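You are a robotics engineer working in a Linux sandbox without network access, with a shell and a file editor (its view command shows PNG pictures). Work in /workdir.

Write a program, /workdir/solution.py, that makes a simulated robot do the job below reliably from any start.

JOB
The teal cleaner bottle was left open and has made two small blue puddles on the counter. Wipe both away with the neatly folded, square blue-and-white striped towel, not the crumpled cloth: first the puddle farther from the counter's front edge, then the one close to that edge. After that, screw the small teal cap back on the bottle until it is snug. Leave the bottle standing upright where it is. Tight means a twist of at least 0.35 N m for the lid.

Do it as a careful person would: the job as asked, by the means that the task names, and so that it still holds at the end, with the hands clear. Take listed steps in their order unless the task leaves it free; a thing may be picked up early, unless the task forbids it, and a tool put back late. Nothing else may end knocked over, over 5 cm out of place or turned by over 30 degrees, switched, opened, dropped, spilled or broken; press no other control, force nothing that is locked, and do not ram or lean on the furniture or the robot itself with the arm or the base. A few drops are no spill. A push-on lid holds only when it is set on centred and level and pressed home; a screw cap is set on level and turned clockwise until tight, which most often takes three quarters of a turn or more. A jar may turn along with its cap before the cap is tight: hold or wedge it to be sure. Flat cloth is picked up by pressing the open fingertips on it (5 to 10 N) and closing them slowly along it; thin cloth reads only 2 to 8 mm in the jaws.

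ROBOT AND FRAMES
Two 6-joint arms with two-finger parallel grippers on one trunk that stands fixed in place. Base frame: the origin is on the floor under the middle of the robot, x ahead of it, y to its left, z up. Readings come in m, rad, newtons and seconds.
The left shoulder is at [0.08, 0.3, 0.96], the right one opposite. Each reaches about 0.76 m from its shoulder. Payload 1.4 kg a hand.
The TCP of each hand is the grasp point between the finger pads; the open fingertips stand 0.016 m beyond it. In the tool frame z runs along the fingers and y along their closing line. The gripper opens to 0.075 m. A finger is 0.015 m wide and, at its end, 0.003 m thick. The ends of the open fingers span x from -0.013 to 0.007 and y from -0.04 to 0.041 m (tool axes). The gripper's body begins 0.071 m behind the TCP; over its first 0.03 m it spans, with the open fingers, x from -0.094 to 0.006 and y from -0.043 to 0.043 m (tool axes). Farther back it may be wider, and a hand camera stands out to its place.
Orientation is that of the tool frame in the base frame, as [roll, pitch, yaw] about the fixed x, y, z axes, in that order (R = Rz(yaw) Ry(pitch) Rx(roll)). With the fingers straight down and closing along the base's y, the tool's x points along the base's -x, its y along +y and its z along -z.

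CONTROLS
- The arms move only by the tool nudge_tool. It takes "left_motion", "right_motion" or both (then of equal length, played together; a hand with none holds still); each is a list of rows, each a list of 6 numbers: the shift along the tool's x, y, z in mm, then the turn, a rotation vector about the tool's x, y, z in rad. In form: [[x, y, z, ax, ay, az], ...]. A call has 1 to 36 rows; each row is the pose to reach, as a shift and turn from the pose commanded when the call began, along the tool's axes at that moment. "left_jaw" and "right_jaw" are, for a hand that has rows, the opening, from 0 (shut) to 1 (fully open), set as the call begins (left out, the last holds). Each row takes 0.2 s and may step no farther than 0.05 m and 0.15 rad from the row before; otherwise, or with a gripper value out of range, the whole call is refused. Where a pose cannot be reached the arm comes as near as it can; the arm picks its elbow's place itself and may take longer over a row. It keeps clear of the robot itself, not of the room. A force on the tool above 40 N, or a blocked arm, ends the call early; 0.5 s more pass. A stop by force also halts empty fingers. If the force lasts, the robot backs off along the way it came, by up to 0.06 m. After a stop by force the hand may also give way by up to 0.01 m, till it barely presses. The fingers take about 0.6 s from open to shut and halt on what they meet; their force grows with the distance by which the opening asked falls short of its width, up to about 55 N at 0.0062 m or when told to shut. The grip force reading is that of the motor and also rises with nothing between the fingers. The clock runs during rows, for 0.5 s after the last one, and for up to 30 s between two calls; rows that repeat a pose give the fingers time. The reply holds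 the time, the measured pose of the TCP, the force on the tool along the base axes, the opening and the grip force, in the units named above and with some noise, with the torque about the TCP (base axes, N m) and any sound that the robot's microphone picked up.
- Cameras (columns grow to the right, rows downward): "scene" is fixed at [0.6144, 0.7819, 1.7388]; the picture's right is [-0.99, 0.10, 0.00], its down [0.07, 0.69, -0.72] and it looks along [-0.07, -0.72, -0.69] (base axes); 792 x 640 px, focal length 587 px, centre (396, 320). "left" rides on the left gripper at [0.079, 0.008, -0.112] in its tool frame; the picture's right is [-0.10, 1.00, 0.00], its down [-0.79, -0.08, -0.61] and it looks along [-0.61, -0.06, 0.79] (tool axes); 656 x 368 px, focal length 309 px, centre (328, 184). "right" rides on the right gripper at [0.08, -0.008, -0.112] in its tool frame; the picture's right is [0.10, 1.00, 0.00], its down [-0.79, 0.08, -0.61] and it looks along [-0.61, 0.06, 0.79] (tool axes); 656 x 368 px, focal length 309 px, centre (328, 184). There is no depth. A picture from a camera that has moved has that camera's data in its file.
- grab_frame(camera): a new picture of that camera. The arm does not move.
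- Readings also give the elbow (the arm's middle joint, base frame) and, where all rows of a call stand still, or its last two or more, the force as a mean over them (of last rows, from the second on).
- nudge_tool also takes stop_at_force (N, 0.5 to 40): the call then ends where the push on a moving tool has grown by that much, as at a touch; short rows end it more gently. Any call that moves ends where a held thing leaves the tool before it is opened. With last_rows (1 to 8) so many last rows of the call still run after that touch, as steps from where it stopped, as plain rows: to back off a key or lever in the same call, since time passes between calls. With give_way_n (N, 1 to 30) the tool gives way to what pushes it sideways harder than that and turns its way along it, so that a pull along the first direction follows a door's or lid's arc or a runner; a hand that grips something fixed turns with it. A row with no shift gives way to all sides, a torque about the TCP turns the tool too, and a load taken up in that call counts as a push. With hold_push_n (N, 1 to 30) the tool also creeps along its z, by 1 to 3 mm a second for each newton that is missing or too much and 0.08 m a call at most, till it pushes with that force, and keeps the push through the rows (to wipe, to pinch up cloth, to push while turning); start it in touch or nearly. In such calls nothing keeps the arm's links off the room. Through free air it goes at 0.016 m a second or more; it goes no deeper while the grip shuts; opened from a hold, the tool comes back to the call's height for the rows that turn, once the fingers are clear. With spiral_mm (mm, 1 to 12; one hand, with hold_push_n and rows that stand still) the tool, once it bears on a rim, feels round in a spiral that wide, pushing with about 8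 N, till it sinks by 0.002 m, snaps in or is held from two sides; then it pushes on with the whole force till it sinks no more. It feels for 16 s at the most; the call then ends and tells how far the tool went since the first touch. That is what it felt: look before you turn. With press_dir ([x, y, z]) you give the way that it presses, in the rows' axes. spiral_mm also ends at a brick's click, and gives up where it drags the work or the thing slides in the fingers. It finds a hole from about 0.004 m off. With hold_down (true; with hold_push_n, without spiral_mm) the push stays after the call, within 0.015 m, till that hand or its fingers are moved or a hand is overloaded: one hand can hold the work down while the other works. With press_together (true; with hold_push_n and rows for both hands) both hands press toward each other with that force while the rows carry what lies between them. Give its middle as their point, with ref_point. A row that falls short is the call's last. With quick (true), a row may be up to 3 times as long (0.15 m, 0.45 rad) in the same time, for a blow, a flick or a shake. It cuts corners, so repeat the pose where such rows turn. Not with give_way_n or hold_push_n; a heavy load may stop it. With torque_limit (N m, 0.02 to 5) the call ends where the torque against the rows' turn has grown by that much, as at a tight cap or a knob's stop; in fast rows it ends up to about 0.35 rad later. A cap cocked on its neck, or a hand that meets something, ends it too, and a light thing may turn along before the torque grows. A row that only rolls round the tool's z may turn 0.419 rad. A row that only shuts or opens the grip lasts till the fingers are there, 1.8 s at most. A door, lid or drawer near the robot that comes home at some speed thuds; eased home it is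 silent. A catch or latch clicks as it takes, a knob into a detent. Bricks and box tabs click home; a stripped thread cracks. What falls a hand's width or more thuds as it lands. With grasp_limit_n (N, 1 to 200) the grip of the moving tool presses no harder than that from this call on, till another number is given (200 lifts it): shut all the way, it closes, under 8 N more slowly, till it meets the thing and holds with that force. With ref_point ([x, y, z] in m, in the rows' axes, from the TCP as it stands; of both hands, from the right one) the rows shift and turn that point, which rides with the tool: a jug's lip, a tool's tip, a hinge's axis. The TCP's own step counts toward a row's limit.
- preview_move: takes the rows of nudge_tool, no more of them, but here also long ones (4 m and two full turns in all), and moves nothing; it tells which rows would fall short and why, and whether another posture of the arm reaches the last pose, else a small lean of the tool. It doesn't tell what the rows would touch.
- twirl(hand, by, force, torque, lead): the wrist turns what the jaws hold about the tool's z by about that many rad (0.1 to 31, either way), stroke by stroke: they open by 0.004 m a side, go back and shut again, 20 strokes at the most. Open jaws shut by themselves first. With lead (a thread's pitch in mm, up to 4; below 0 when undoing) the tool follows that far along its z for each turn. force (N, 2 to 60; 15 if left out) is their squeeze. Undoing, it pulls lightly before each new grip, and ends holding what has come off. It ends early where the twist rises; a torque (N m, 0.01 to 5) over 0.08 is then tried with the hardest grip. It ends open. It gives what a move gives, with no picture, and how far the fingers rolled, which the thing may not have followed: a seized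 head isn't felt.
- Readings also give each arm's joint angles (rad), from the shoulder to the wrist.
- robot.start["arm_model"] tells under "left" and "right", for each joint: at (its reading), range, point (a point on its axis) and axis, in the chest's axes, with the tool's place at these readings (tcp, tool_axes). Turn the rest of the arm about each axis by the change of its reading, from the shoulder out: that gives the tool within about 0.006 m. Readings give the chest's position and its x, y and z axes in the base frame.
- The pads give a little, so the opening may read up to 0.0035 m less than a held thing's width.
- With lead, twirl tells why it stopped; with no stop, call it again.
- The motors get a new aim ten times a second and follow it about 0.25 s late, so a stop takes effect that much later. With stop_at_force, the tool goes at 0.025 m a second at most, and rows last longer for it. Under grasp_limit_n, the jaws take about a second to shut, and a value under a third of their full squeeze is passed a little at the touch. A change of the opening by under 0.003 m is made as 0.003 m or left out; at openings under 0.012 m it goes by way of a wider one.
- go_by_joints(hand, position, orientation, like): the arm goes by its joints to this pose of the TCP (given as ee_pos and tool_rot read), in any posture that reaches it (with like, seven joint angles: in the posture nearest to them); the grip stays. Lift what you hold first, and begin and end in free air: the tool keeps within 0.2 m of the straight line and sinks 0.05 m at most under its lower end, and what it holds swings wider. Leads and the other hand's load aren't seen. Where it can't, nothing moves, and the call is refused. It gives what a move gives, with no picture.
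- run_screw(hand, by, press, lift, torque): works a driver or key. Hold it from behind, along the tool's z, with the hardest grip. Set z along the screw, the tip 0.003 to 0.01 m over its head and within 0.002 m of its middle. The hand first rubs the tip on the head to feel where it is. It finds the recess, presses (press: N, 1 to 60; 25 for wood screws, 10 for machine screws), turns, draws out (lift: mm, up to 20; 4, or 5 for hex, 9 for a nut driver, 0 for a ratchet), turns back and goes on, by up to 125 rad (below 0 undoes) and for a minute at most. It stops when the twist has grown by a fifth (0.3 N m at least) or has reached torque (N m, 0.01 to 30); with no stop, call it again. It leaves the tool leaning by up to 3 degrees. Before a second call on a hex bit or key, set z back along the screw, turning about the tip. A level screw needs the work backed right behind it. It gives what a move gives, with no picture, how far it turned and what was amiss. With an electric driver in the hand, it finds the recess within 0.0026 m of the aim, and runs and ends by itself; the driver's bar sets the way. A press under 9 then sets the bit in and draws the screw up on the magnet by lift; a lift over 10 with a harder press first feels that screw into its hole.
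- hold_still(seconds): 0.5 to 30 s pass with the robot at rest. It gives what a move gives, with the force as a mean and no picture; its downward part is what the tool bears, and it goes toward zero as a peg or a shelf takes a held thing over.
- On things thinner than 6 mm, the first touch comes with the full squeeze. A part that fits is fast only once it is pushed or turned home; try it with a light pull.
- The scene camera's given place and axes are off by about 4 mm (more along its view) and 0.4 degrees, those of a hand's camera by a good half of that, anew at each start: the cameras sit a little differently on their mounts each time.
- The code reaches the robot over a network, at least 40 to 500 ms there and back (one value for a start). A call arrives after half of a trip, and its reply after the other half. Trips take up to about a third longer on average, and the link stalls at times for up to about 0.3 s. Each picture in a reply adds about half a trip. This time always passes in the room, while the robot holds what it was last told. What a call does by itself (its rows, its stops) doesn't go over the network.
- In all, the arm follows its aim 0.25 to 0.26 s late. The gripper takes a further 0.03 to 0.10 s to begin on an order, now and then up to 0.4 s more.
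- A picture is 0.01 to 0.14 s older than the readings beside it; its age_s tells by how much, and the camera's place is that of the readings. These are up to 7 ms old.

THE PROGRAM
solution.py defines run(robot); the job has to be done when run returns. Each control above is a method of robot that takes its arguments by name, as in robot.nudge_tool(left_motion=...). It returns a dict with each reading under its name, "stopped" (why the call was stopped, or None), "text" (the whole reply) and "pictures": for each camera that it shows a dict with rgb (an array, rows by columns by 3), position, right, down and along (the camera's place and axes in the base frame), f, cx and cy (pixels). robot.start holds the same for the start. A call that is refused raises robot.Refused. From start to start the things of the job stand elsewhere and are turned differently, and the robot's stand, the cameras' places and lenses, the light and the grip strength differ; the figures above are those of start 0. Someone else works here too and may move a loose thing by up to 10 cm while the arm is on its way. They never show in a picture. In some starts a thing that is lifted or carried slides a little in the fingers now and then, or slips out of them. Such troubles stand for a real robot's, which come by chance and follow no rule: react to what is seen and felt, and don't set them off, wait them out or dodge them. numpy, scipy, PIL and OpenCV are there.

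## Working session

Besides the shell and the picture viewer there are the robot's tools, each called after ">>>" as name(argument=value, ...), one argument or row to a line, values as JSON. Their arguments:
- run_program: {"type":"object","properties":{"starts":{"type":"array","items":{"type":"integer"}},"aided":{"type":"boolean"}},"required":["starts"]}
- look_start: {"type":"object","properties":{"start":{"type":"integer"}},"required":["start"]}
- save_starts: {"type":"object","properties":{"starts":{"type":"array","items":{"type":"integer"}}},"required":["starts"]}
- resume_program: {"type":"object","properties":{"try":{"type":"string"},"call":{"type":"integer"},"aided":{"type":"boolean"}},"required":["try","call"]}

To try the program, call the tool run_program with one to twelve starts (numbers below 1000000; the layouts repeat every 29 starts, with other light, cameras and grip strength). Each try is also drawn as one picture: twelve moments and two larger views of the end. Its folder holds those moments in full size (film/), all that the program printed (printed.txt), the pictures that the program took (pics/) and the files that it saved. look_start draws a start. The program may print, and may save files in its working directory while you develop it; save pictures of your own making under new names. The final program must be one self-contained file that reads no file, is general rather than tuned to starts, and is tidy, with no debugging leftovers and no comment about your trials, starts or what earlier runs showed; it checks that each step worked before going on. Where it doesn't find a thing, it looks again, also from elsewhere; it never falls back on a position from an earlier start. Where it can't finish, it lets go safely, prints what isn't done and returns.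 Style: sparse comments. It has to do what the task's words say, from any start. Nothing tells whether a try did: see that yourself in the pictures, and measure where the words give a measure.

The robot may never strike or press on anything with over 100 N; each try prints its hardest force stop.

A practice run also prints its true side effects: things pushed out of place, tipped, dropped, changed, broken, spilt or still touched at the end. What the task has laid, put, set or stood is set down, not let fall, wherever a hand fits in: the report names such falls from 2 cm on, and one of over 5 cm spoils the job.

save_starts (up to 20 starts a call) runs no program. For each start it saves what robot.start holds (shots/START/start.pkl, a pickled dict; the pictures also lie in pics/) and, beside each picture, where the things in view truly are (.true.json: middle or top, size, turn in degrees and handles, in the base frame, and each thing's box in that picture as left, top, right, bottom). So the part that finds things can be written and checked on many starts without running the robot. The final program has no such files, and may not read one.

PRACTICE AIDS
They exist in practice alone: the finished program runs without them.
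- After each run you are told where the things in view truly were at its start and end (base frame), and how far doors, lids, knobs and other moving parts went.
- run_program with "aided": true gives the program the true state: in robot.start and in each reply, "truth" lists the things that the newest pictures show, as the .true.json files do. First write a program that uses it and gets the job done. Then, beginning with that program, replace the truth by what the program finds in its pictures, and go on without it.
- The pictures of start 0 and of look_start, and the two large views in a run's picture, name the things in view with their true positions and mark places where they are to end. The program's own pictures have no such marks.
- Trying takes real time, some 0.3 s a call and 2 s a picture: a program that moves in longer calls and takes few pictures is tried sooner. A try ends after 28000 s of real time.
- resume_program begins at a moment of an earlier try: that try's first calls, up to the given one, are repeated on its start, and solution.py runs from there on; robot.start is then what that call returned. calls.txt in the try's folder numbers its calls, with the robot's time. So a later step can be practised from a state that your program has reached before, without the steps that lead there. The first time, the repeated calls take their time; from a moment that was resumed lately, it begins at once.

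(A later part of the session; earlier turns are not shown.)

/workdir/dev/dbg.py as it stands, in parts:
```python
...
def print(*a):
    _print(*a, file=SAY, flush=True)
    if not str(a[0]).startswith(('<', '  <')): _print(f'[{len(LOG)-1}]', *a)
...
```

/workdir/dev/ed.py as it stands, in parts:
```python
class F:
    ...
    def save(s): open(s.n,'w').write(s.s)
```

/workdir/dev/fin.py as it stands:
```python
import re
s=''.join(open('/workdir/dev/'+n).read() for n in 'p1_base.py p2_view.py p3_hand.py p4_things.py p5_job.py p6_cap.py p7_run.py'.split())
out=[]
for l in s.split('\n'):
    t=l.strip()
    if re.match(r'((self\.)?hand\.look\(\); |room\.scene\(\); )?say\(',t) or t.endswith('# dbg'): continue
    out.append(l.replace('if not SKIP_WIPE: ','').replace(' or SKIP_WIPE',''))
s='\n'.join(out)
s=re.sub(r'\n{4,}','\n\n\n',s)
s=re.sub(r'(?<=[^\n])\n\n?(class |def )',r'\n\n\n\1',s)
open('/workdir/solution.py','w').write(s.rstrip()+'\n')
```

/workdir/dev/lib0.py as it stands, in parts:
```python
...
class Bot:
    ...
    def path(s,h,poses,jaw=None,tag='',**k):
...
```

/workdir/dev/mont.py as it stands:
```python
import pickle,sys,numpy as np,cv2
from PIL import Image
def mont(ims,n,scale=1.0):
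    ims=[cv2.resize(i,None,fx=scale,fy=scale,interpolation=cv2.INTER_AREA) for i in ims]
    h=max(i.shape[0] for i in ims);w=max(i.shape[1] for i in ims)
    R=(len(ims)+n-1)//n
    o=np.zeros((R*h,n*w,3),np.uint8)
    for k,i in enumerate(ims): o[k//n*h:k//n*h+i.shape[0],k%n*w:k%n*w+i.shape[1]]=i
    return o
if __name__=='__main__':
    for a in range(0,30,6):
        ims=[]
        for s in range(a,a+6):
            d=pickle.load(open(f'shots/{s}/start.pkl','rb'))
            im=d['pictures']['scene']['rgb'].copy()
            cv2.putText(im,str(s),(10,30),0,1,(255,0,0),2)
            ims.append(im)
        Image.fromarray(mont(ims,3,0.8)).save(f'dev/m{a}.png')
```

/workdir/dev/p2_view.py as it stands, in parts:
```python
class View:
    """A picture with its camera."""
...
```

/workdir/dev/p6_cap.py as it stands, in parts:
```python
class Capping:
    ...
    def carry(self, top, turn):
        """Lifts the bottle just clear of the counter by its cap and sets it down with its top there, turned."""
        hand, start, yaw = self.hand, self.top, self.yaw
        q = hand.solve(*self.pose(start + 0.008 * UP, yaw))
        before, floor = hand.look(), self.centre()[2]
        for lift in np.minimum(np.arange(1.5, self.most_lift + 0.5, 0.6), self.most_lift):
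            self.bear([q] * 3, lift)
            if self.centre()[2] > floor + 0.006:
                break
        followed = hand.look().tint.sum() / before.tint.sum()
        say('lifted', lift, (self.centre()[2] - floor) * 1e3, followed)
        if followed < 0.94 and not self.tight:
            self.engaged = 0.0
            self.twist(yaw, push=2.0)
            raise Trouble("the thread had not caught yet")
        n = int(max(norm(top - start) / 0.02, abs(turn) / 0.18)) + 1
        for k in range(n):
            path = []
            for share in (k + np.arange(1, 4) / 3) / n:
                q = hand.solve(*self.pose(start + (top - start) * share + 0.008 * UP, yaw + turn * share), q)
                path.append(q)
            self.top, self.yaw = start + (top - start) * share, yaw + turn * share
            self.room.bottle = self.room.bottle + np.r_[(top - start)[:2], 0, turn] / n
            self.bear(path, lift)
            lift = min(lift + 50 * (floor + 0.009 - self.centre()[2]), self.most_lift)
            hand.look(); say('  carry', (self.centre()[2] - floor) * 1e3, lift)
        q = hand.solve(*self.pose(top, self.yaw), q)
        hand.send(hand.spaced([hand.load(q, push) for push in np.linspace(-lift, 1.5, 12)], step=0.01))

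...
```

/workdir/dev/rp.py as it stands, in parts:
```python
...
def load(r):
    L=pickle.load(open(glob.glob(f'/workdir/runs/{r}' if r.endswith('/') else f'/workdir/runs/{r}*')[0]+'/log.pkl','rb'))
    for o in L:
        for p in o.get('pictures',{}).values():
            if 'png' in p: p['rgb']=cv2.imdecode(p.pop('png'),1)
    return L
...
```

View /workdir/dev/v1.png

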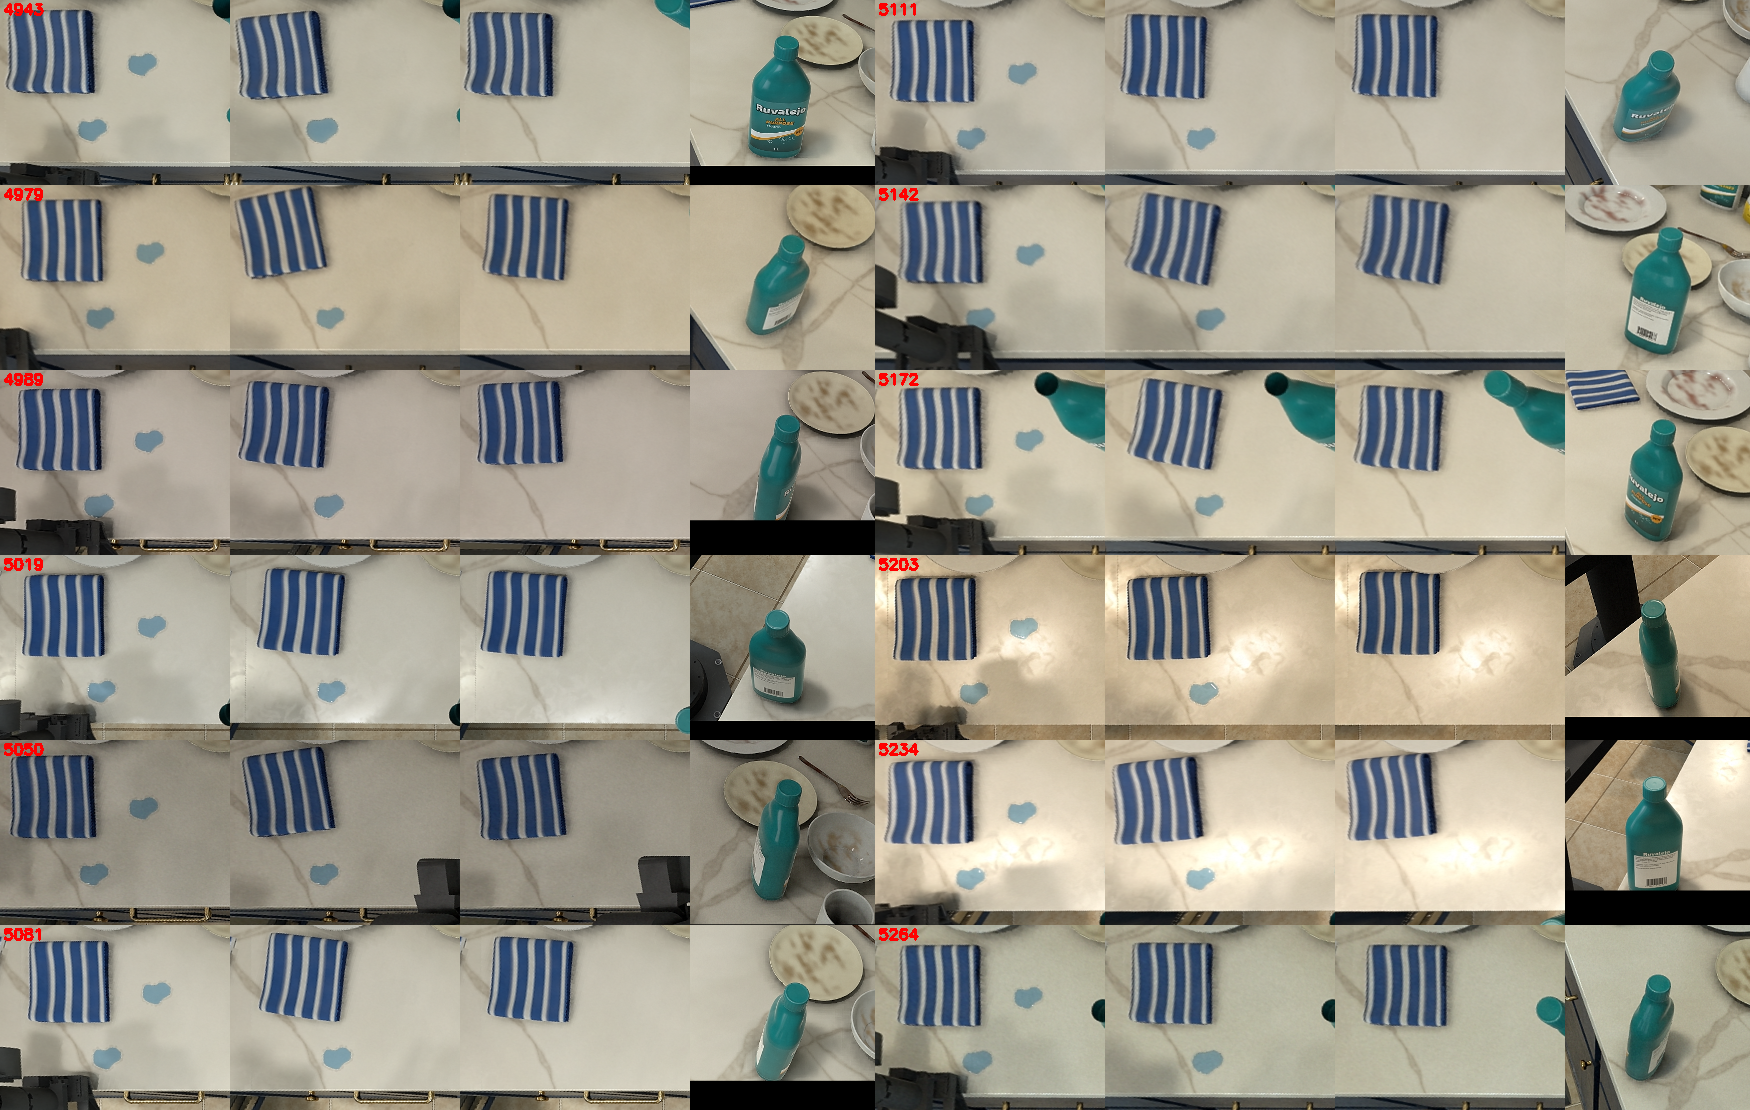

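View /workdir/dev/v.png

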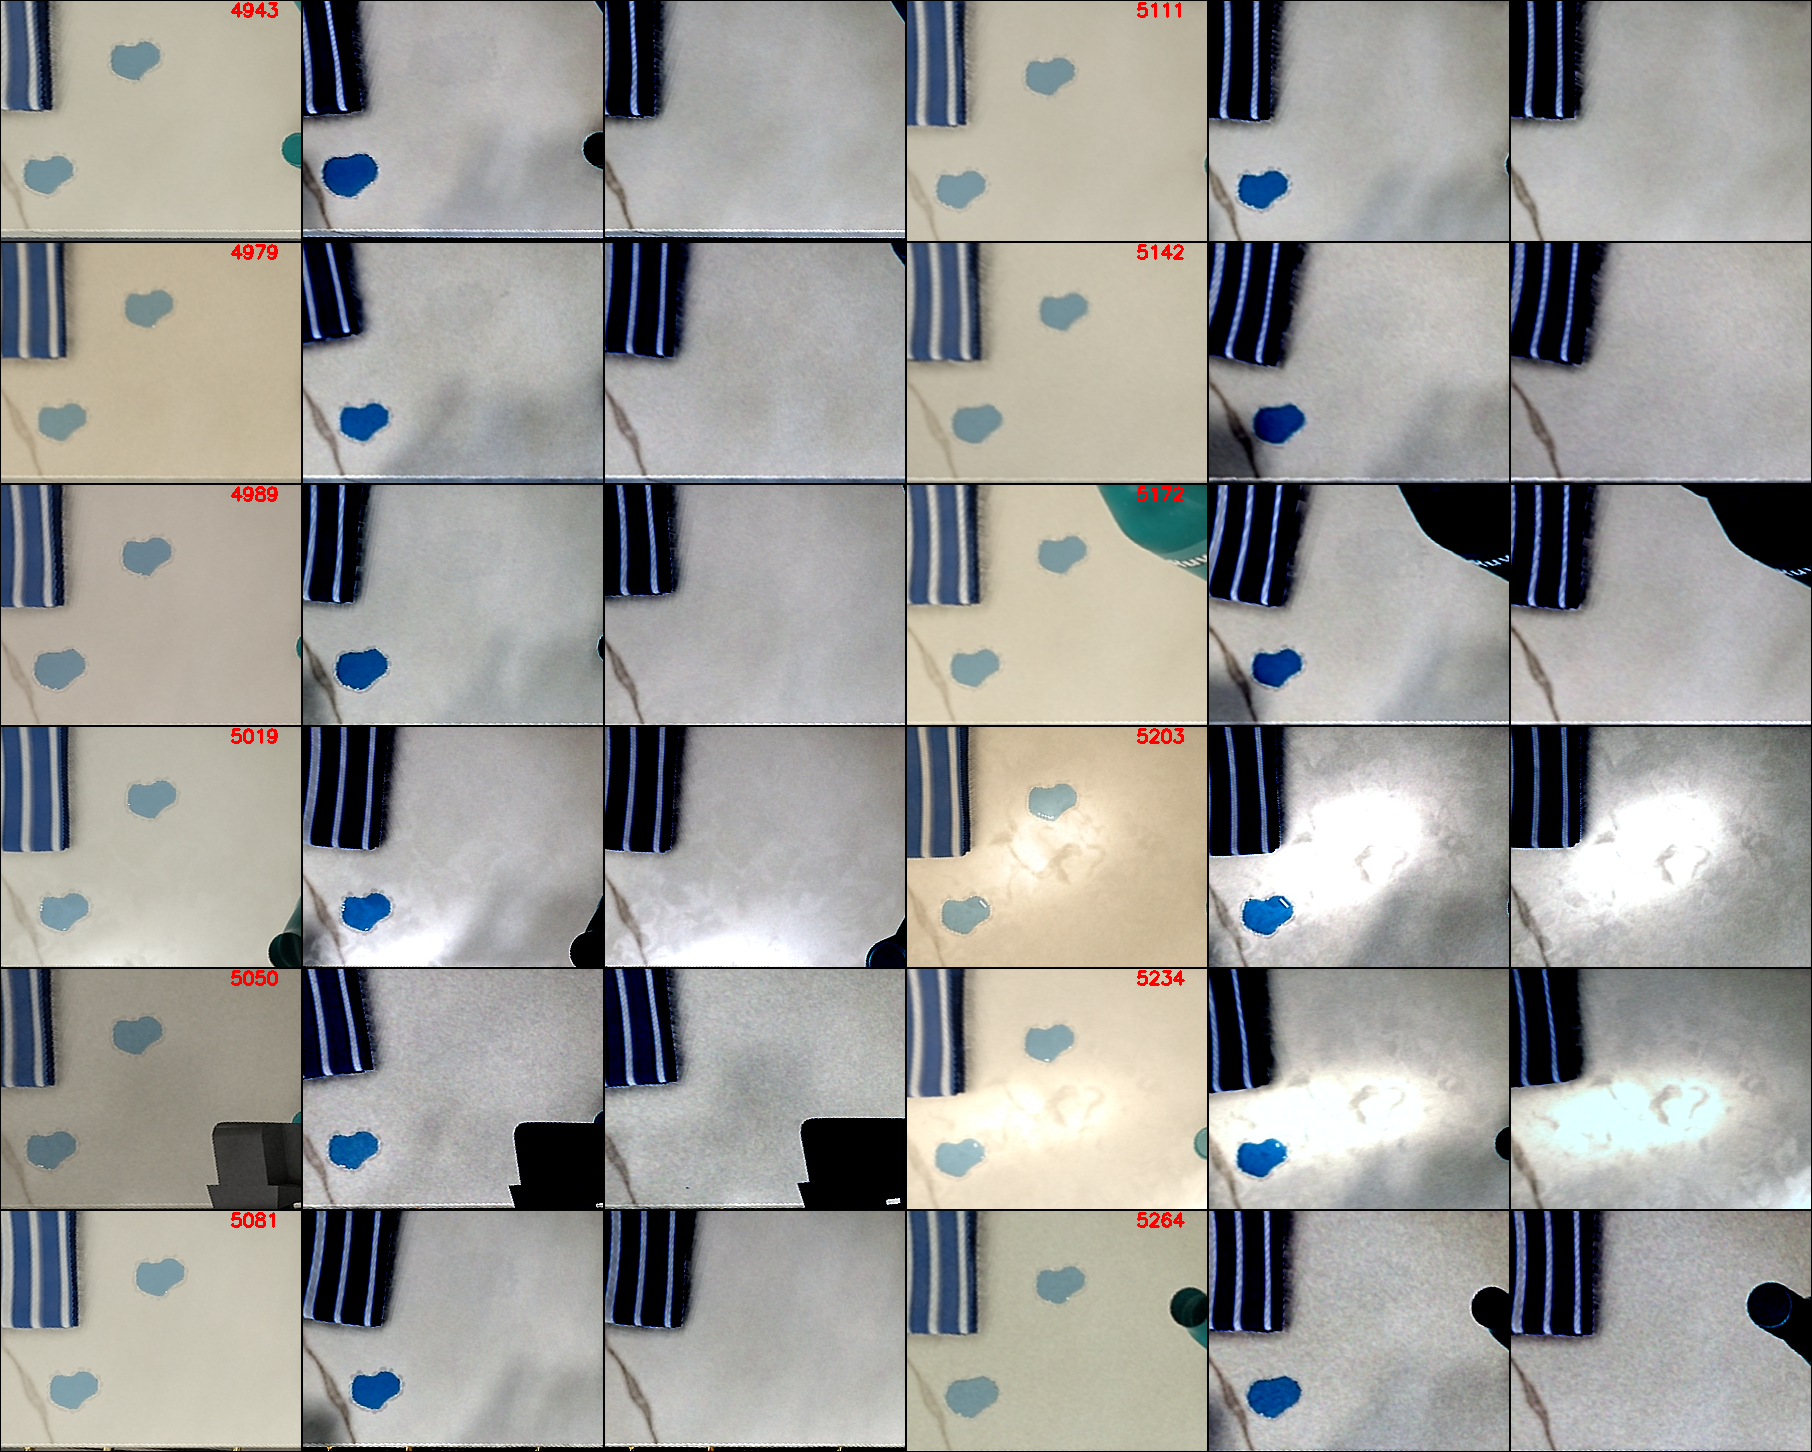

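```bash
cd /workdir/dev; ls ../runs/051_start4979/pics | grep png | tr '\n' ' '; python3 - <<'E'
import sys,json; sys.path.insert(0,'/workdir/dev')
from rp import *
def V(p):
    d=json.load(open(p[:-3]+'json'));d['rgb']=np.array(Image.open(p).convert('RGB'));return View(d)
P=sorted(glob.glob('/workdir/runs/051_start4979/pics/*right.png'))[4:16]
ims=[]
for p in P:
    v=V(p);print(p[-13:],v.teal.sum(),round(v.tint.sum()),v.pos.round(4))
    im=v.rgb.copy();cv2.putText(im,p[-13:],(5,25),0,.8,(255,0,0),2);ims.append(im)
Image.fromarray(mont(ims,3,0.85)).save('/workdir/dev/v.png')
E
```

```text
000_left.png 000_right.png 000_scene.png 006_scene.png 007_scene.png 008_scene.png 009_scene.png 011_left.png 012_scene.png 014_scene.png 034_left.png 035_scene.png 037_scene.png 057_left.png 058_scene.png 060_scene.png 064_right.png 067_right.png 082_scene.png 083_right.png 089_right.png 105_scene.png 110_right.png 120_scene.png 124_right.png 134_scene.png 135_right.png 140_right.png 147_scene.png 150_right.png 152_right.png 155_right.png 161_scene.png 165_right.png 172_scene.png 176_right.png 182_scene.png 186_right.png 191_right.png 200_right.png 205_scene.png 209_right.png 215_left.png 217_left.png 233_scene.png 235_left.png 240_right.png 248_right.png 252_scene.png 254_left.png 256_right.png 263_right.png 269_scene.png 274_scene.png 089_right.png 13804 20328 [ 0.5066 -0.3718  1.1513]
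110_right.png 32293 43421 [ 0.5077 -0.3655  1.0911]
124_right.png 32528 40136 [ 0.5003 -0.3697  1.0905]
135_right.png 26244 35709 [ 0.4859 -0.2143  1.0871]
140_right.png 18147 25761 [ 0.4892 -0.2151  1.1041]
150_right.png 10453 15079 [ 0.3494 -0.2955  1.0866]
152_right.png 15298 19945 [ 0.3932 -0.3004  1.0885]
155_right.png 30178 35844 [ 0.4516 -0.3011  1.0886]
165_right.png 28391 36533 [ 0.4879 -0.3764  1.0909]
176_right.png 25160 34172 [ 0.4837 -0.3778  1.0889]
186_right.png 32518 39092 [ 0.4504 -0.3015  1.0856]
191_right.png 30436 35863 [ 0.4496 -0.3019  1.0921]
```

View /workdir/dev/v.png

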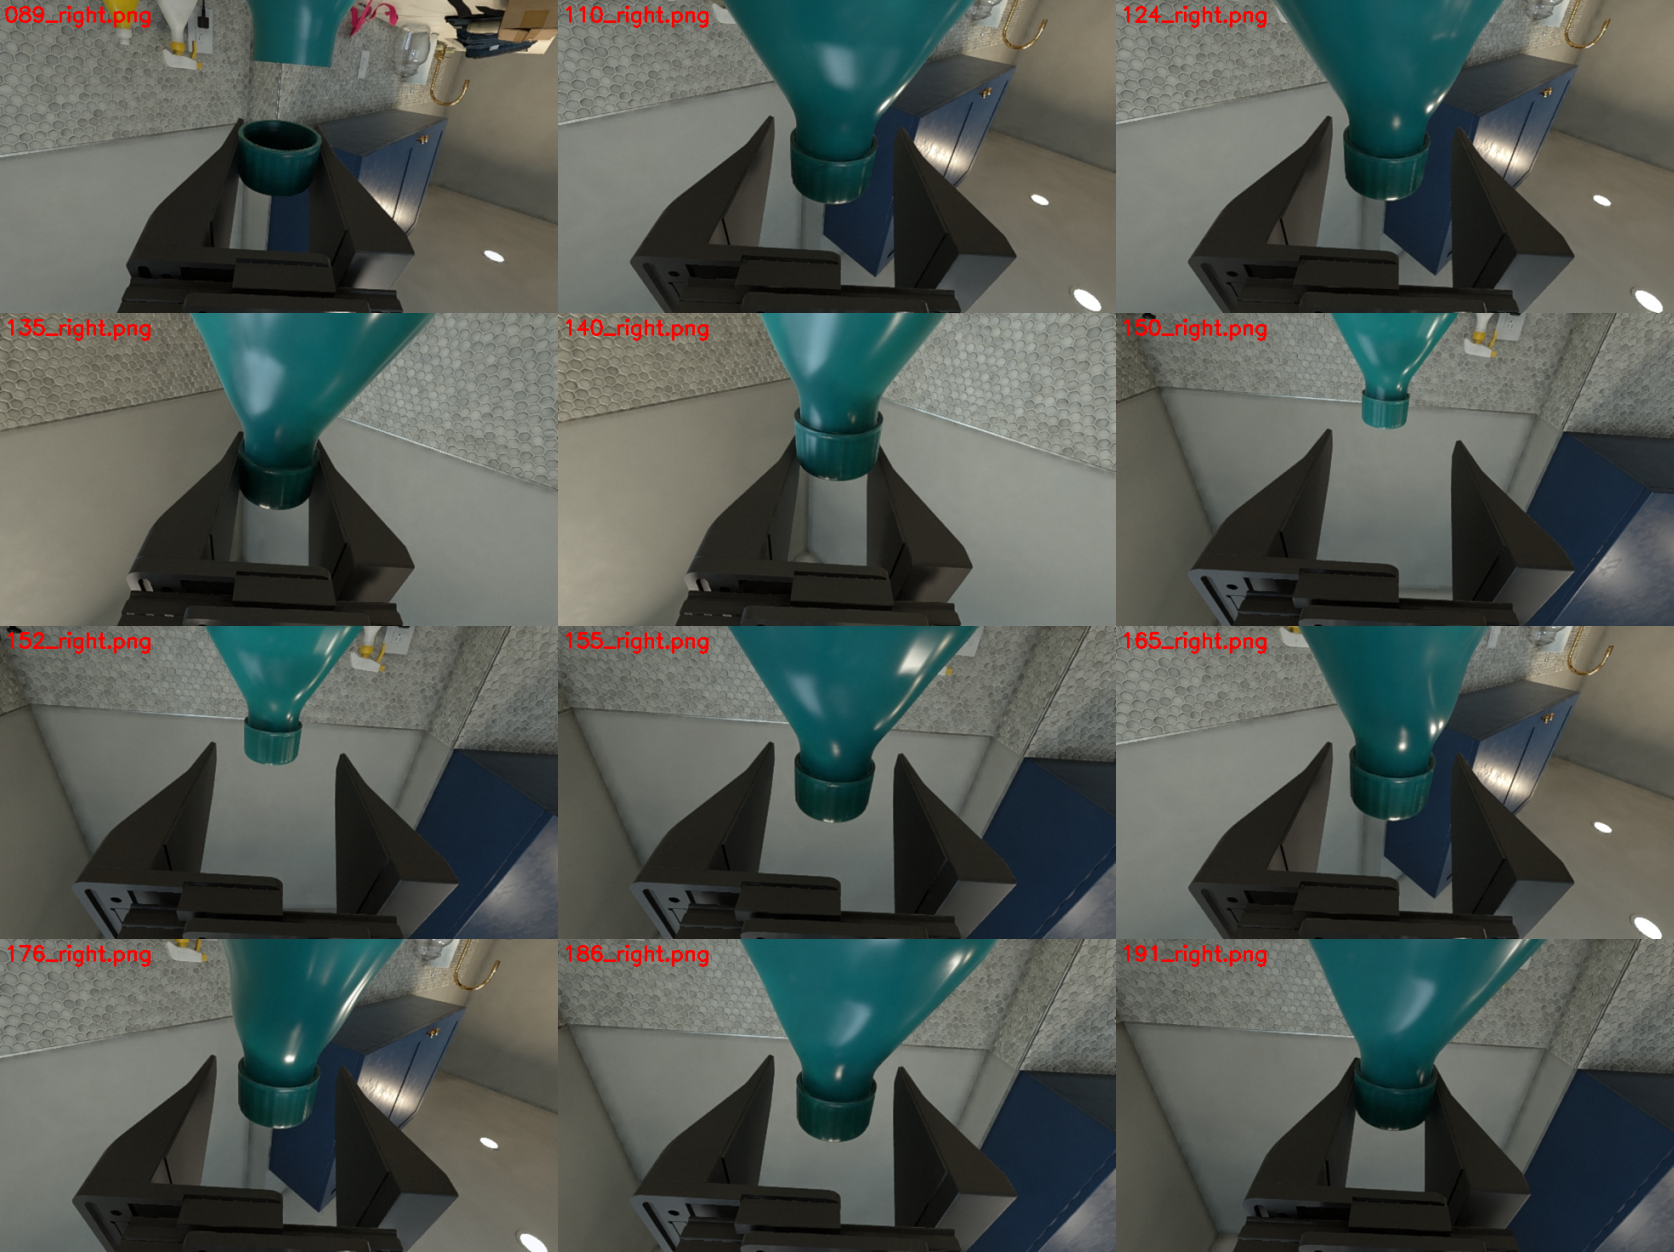

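```bash
cd /workdir/dev; sed -i 's/the thread had not caught yet/the bottle did not come up with the hand/' p6_cap.py; python3 fin.py; cd ..; python3 -m py_compile solution.py; diff dev/final_051.py solution.py; cp solution.py dev/final_052.py; python3 -m pyflakes solution.py 2>&1 | head
```

```text
1386c1386
<             raise Trouble("the thread had not caught yet")
---
>             raise Trouble("the bottle did not come up with the hand")
python3.13: No module named pyflakes
```

>>> run_program(
  starts=[5817,5847,5877,5908,5939,5969,6000,6031,6032,6074,6110,6146],
  aided=false,
)

```text
start 5817: the program ran to its end; ended at 368 s after 221 calls; force stops 0; side effects: none; picture: runs/052_start5817/film.png
truly, at the start (base frame, m): folded tea towel middle [0.68, 0.25, 0.922], turned -90.0 degrees; cleaner bottle middle [0.679, -0.218, 1.038], turned -143.0 degrees; lid middle [0.55, -0.13, 0.926], turned -90.0 degrees; utensil drawer middle [0.688, 0.178, 0.727], slid to 0.0 (shut 0.0, open 0.42); dish cloth middle [0.702, 0.482, 0.927], its own corners [[0.622, 0.519, 0.915], [0.635, 0.46, 0.916], [0.769, 0.38, 0.915], [0.778, 0.589, 0.915]], 53% lying open; towel drawer middle [0.687, -0.49, 0.725], slid to 0.0 (shut 0.0, open 0.42); mug middle [0.805, -0.43, 0.961], turned -120.0 degrees
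truly, at the end (base frame, m): folded tea towel middle [0.691, 0.242, 0.922], turned -99.0 degrees; cleaner bottle middle [0.677, -0.213, 1.038], turned -148.0 degrees
truly, parts that move: utensil drawer slides from 0 (shut) to 420 (open) mm: 0 at the start, 0 to 0 on the way, 0 at the end; towel drawer slides from 0 (shut) to 420 (open) mm: 0 at the start, 0 to 0 on the way, 0 at the end
Both puddles are wiped and the cap is tight.

start 5847: the program ran to its end; ended at 371 s after 211 calls; force stops 0; side effects: none; picture: runs/052_start5847/film.png
truly, at the start (base frame, m): folded tea towel middle [0.68, 0.3, 0.922], turned -90.0 degrees; cleaner bottle middle [0.606, -0.223, 1.038], turned -103.0 degrees; lid middle [0.55, -0.08, 0.926], turned -90.0 degrees; utensil drawer middle [0.688, 0.228, 0.727], slid to 0.0 (shut 0.0, open 0.42); towel drawer middle [0.687, -0.44, 0.725], slid to 0.0 (shut 0.0, open 0.42); dish cloth middle [0.702, 0.532, 0.927], its own corners [[0.622, 0.569, 0.915], [0.635, 0.51, 0.916], [0.769, 0.43, 0.915], [0.778, 0.639, 0.915]], 53% lying open
truly, at the end (base frame, m): folded tea towel middle [0.685, 0.298, 0.922], turned -91.0 degrees; cleaner bottle middle [0.6, -0.225, 1.038], turned -104.0 degrees; lid middle [0.6, -0.225, 1.154], turned 42.0 degrees
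truly, parts that move: utensil drawer slides from 0 (shut) to 420 (open) mm: 0 at the start, 0 to 0 on the way, 0 at the end; towel drawer slides from 0 (shut) to 420 (open) mm: 0 at the start, 0 to 0 on the way, 0 at the end
Both puddles are wiped and the cap is tight.

start 5877: the program ran to its end; ended at 314 s after 181 calls; force stops 0; side effects: none; picture: runs/052_start5877/film.png
truly, at the start (base frame, m): folded tea towel middle [0.68, 0.3, 0.922], turned -90.0 degrees; cleaner bottle middle [0.55, -0.199, 1.038], turned -82.0 degrees; lid middle [0.55, -0.08, 0.926], turned -90.0 degrees; utensil drawer middle [0.688, 0.228, 0.727], slid to 0.0 (shut 0.0, open 0.42); towel drawer middle [0.687, -0.44, 0.725], slid to 0.0 (shut 0.0, open 0.42); dish cloth middle [0.702, 0.532, 0.927], its own corners [[0.622, 0.569, 0.915], [0.635, 0.51, 0.916], [0.769, 0.43, 0.915], [0.778, 0.639, 0.915]], 53% lying open; mug middle [0.805, -0.38, 0.961], turned -120.0 degrees
truly, at the end (base frame, m): folded tea towel middle [0.687, 0.295, 0.922], turned -93.0 degrees; cleaner bottle middle [0.538, -0.205, 1.038], turned -86.0 degrees; lid middle [0.538, -0.205, 1.154], turned 50.0 degrees
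truly, parts that move: utensil drawer slides from 0 (shut) to 420 (open) mm: 0 at the start, 0 to 0 on the way, 0 at the end; towel drawer slides from 0 (shut) to 420 (open) mm: 0 at the start, 0 to 0 on the way, 0 at the end
Both puddles are wiped and the cap is tight.

start 5908: the program ran to its end; ended at 458 s after 242 calls; force stops 0; side effects: none; picture: runs/052_start5908/film.png
truly, at the start (base frame, m): folded tea towel middle [0.68, 0.3, 0.922], turned -90.0 degrees; cleaner bottle middle [0.624, -0.337, 1.038], turned 128.0 degrees; lid middle [0.55, -0.08, 0.926], turned -90.0 degrees; utensil drawer middle [0.688, 0.228, 0.727], slid to 0.0 (shut 0.0, open 0.42); towel drawer middle [0.687, -0.44, 0.725], slid to 0.0 (shut 0.0, open 0.42); dish cloth middle [0.702, 0.532, 0.927], its own corners [[0.622, 0.569, 0.915], [0.635, 0.51, 0.916], [0.769, 0.43, 0.915], [0.778, 0.639, 0.915]], 53% lying open
truly, at the end (base frame, m): folded tea towel middle [0.682, 0.297, 0.922], turned -94.0 degrees; cleaner bottle middle [0.623, -0.332, 1.038], turned 132.0 degrees; lid middle [0.623, -0.332, 1.154], turned 34.0 degrees
truly, parts that move: utensil drawer slides from 0 (shut) to 420 (open) mm: 0 at the start, 0 to 0 on the way, 0 at the end; towel drawer slides from 0 (shut) to 420 (open) mm: 0 at the start, 0 to 0 on the way, 0 at the end
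Both puddles are wiped and the cap is tight.

start 5939: the program ran to its end; ended at 372 s after 206 calls; force stops 0; side effects: none; picture: runs/052_start5939/film.png
truly, at the start (base frame, m): folded tea towel middle [0.68, 0.3, 0.922], turned -90.0 degrees; cleaner bottle middle [0.588, -0.193, 1.038], turned 100.0 degrees; lid middle [0.55, -0.08, 0.926], turned -90.0 degrees; utensil drawer middle [0.688, 0.228, 0.727], slid to 0.0 (shut 0.0, open 0.42); towel drawer middle [0.687, -0.44, 0.725], slid to 0.0 (shut 0.0, open 0.42); dish cloth middle [0.702, 0.532, 0.927], its own corners [[0.622, 0.569, 0.915], [0.635, 0.51, 0.916], [0.769, 0.43, 0.915], [0.778, 0.639, 0.915]], 53% lying open; mug middle [0.805, -0.38, 0.961], turned -120.0 degrees
truly, at the end (base frame, m): folded tea towel middle [0.695, 0.307, 0.922], turned -92.0 degrees; cleaner bottle middle [0.583, -0.196, 1.038], turned 99.0 degrees; lid middle [0.583, -0.196, 1.154], turned 57.0 degrees
truly, parts that move: utensil drawer slides from 0 (shut) to 420 (open) mm: 0 at the start, 0 to 0 on the way, 0 at the end; towel drawer slides from 0 (shut) to 420 (open) mm: 0 at the start, 0 to 0 on the way, 0 at the end
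Both puddles are wiped and the cap is tight.

start 5969: the program ran to its end; ended at 355 s after 221 calls; force stops 0; side effects: none; picture: runs/052_start5969/film.png
truly, at the start (base frame, m): folded tea towel middle [0.68, 0.3, 0.922], turned -90.0 degrees; cleaner bottle middle [0.615, -0.218, 1.038], turned -173.0 degrees; lid middle [0.55, -0.08, 0.926], turned -90.0 degrees; utensil drawer middle [0.688, 0.228, 0.727], slid to 0.0 (shut 0.0, open 0.42); towel drawer middle [0.687, -0.44, 0.725], slid to 0.0 (shut 0.0, open 0.42); dish cloth middle [0.702, 0.532, 0.927], its own corners [[0.622, 0.569, 0.915], [0.635, 0.51, 0.916], [0.769, 0.43, 0.915], [0.778, 0.639, 0.915]], 53% lying open; mug middle [0.805, -0.38, 0.961], turned -120.0 degrees
truly, at the end (base frame, m): folded tea towel middle [0.682, 0.283, 0.922], turned -93.0 degrees; cleaner bottle middle [0.615, -0.217, 1.038], turned -166.0 degrees; lid middle [0.615, -0.217, 1.153], turned 39.0 degrees
truly, parts that move: utensil drawer slides from 0 (shut) to 420 (open) mm: 0 at the start, 0 to 0 on the way, 0 at the end; towel drawer slides from 0 (shut) to 420 (open) mm: 0 at the start, 0 to 0 on the way, 0 at the end
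Both puddles are wiped and the cap is tight.

start 6000: the program ran to its end; ended at 357 s after 232 calls; force stops 0; side effects: none; picture: runs/052_start6000/film.png
truly, at the start (base frame, m): folded tea towel middle [0.68, 0.3, 0.922], turned -90.0 degrees; cleaner bottle middle [0.646, -0.204, 1.038], turned -61.0 degrees; lid middle [0.55, -0.08, 0.926], turned -90.0 degrees; utensil drawer middle [0.688, 0.228, 0.727], slid to 0.0 (shut 0.0, open 0.42); towel drawer middle [0.687, -0.44, 0.725], slid to 0.0 (shut 0.0, open 0.42); dish cloth middle [0.702, 0.532, 0.927], its own corners [[0.622, 0.569, 0.915], [0.635, 0.51, 0.916], [0.769, 0.43, 0.915], [0.778, 0.639, 0.915]], 53% lying open
truly, at the end (base frame, m): folded tea towel middle [0.684, 0.296, 0.922], turned -95.0 degrees; cleaner bottle middle [0.642, -0.201, 1.038], turned -63.0 degrees; lid middle [0.642, -0.201, 1.154], turned 34.0 degrees
truly, parts that move: utensil drawer slides from 0 (shut) to 420 (open) mm: 0 at the start, 0 to 0 on the way, 0 at the end; towel drawer slides from 0 (shut) to 420 (open) mm: 0 at the start, 0 to 0 on the way, 0 at the end
Trouble: the bottle slipped out of the fingers.
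Both puddles are wiped and the cap is tight.

start 6031: the program ran to its end; ended at 383 s after 255 calls; force stops 0; side effects: none; picture: runs/052_start6031/film.png
truly, at the start (base frame, m): folded tea towel middle [0.68, 0.35, 0.922], turned -90.0 degrees; cleaner bottle middle [0.644, -0.054, 1.038], turned -94.0 degrees; lid middle [0.55, -0.03, 0.926], turned -90.0 degrees; utensil drawer middle [0.688, 0.278, 0.727], slid to 0.0 (shut 0.0, open 0.42); towel drawer middle [0.687, -0.39, 0.725], slid to 0.0 (shut 0.0, open 0.42); dish cloth middle [0.702, 0.582, 0.927], its own corners [[0.622, 0.619, 0.915], [0.635, 0.56, 0.916], [0.769, 0.48, 0.915], [0.778, 0.689, 0.915]], 53% lying open
truly, at the end (base frame, m): folded tea towel middle [0.689, 0.339, 0.922], turned -93.0 degrees; cleaner bottle middle [0.65, -0.061, 1.038], turned -94.0 degrees
truly, parts that move: utensil drawer slides from 0 (shut) to 420 (open) mm: 0 at the start, 0 to 0 on the way, 0 at the end; towel drawer slides from 0 (shut) to 420 (open) mm: 0 at the start, 0 to 0 on the way, 0 at the end
Both puddles are wiped and the cap is tight.

start 6032: the program ran to its end; ended at 312 s after 175 calls; force stops 0; side effects: none; picture: runs/052_start6032/film.png
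truly, at the start (base frame, m): folded tea towel middle [0.68, 0.35, 0.922], turned -90.0 degrees; cleaner bottle middle [0.537, -0.099, 1.038], turned 0.0 degrees; lid middle [0.55, -0.03, 0.926], turned -90.0 degrees; utensil drawer middle [0.688, 0.278, 0.727], slid to 0.0 (shut 0.0, open 0.42); towel drawer middle [0.687, -0.39, 0.725], slid to 0.0 (shut 0.0, open 0.42); dish cloth middle [0.702, 0.582, 0.927], its own corners [[0.622, 0.619, 0.915], [0.635, 0.56, 0.916], [0.769, 0.48, 0.915], [0.778, 0.689, 0.915]], 53% lying open
truly, at the end (base frame, m): folded tea towel middle [0.688, 0.342, 0.922], turned -93.0 degrees; cleaner bottle middle [0.538, -0.091, 1.038], turned -6.0 degrees; lid middle [0.538, -0.091, 1.154], turned 83.0 degrees
truly, parts that move: utensil drawer slides from 0 (shut) to 420 (open) mm: 0 at the start, 0 to 0 on the way, 0 at the end; towel drawer slides from 0 (shut) to 420 (open) mm: 0 at the start, 0 to 0 on the way, 0 at the end
Both puddles are wiped and the cap is tight.

start 6074: the program ran to its end; ended at 375 s after 197 calls; force stops 0; side effects: none; picture: runs/052_start6074/film.png
truly, at the start (base frame, m): folded tea towel middle [0.73, 0.35, 0.922], turned -90.0 degrees; cleaner bottle middle [0.66, -0.236, 1.038], turned -20.0 degrees; lid middle [0.6, -0.03, 0.926], turned -90.0 degrees; utensil drawer middle [0.738, 0.278, 0.727], slid to 0.0 (shut 0.0, open 0.42); towel drawer middle [0.737, -0.39, 0.725], slid to 0.0 (shut 0.0, open 0.42)
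truly, at the end (base frame, m): folded tea towel middle [0.731, 0.352, 0.922], turned -94.0 degrees; cleaner bottle middle [0.656, -0.235, 1.038], turned -20.0 degrees
truly, parts that move: utensil drawer slides from 0 (shut) to 420 (open) mm: 0 at the start, 0 to 0 on the way, 0 at the end; towel drawer slides from 0 (shut) to 420 (open) mm: 0 at the start, 0 to 0 on the way, 0 at the end
Both puddles are wiped and the cap is tight.

start 6110: the program ran to its end; ended at 378 s after 205 calls; force stops 0; side effects: none; picture: runs/052_start6110/film.png
truly, at the start (base frame, m): folded tea towel middle [0.68, 0.2, 0.922], turned -90.0 degrees; cleaner bottle middle [0.587, -0.272, 1.038], turned 175.0 degrees; lid middle [0.55, -0.18, 0.926], turned -90.0 degrees; dish cloth middle [0.702, 0.432, 0.927], its own corners [[0.622, 0.469, 0.915], [0.635, 0.41, 0.916], [0.769, 0.33, 0.915], [0.778, 0.539, 0.915]], 53% lying open; utensil drawer middle [0.688, 0.128, 0.727], slid to 0.0 (shut 0.0, open 0.42)
truly, at the end (base frame, m): folded tea towel middle [0.684, 0.186, 0.922], turned -94.0 degrees; cleaner bottle middle [0.585, -0.267, 1.038], turned 172.0 degrees; lid middle [0.585, -0.267, 1.154], turned 46.0 degrees
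truly, parts that move: utensil drawer slides from 0 (shut) to 420 (open) mm: 0 at the start, 0 to 0 on the way, 0 at the end; towel drawer slides from 0 (shut) to 420 (open) mm: 0 at the start, 0 to 0 on the way, 0 at the end
Both puddles are wiped and the cap is tight.

start 6146: the program ran to its end; ended at 340 s after 222 calls; force stops 0; side effects: none; picture: runs/052_start6146/film.png
truly, at the start (base frame, m): folded tea towel middle [0.68, 0.3, 0.922], turned -90.0 degrees; cleaner bottle middle [0.648, -0.251, 1.038], turned 69.0 degrees; lid middle [0.55, -0.08, 0.926], turned -90.0 degrees; utensil drawer middle [0.688, 0.228, 0.727], slid to 0.0 (shut 0.0, open 0.42); towel drawer middle [0.687, -0.44, 0.725], slid to 0.0 (shut 0.0, open 0.42); dish cloth middle [0.702, 0.532, 0.927], its own corners [[0.622, 0.569, 0.915], [0.635, 0.51, 0.916], [0.769, 0.43, 0.915], [0.778, 0.639, 0.915]], 53% lying open; mug middle [0.805, -0.38, 0.961], turned -120.0 degrees
truly, at the end (base frame, m): folded tea towel middle [0.684, 0.302, 0.922], turned -91.0 degrees; cleaner bottle middle [0.646, -0.254, 1.038], turned 66.0 degrees; lid middle [0.646, -0.254, 1.154], turned 39.0 degrees
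truly, parts that move: utensil drawer slides from 0 (shut) to 420 (open) mm: 0 at the start, 0 to 0 on the way, 0 at the end; towel drawer slides from 0 (shut) to 420 (open) mm: 0 at the start, 0 to 0 on the way, 0 at the end
Both puddles are wiped and the cap is tight.
```

```bash
cd /workdir/dev; python3 chk.py 052 0 12; cp v.png v1.png; python3 chk2.py 052 0 12
```

```text
(no output)
```

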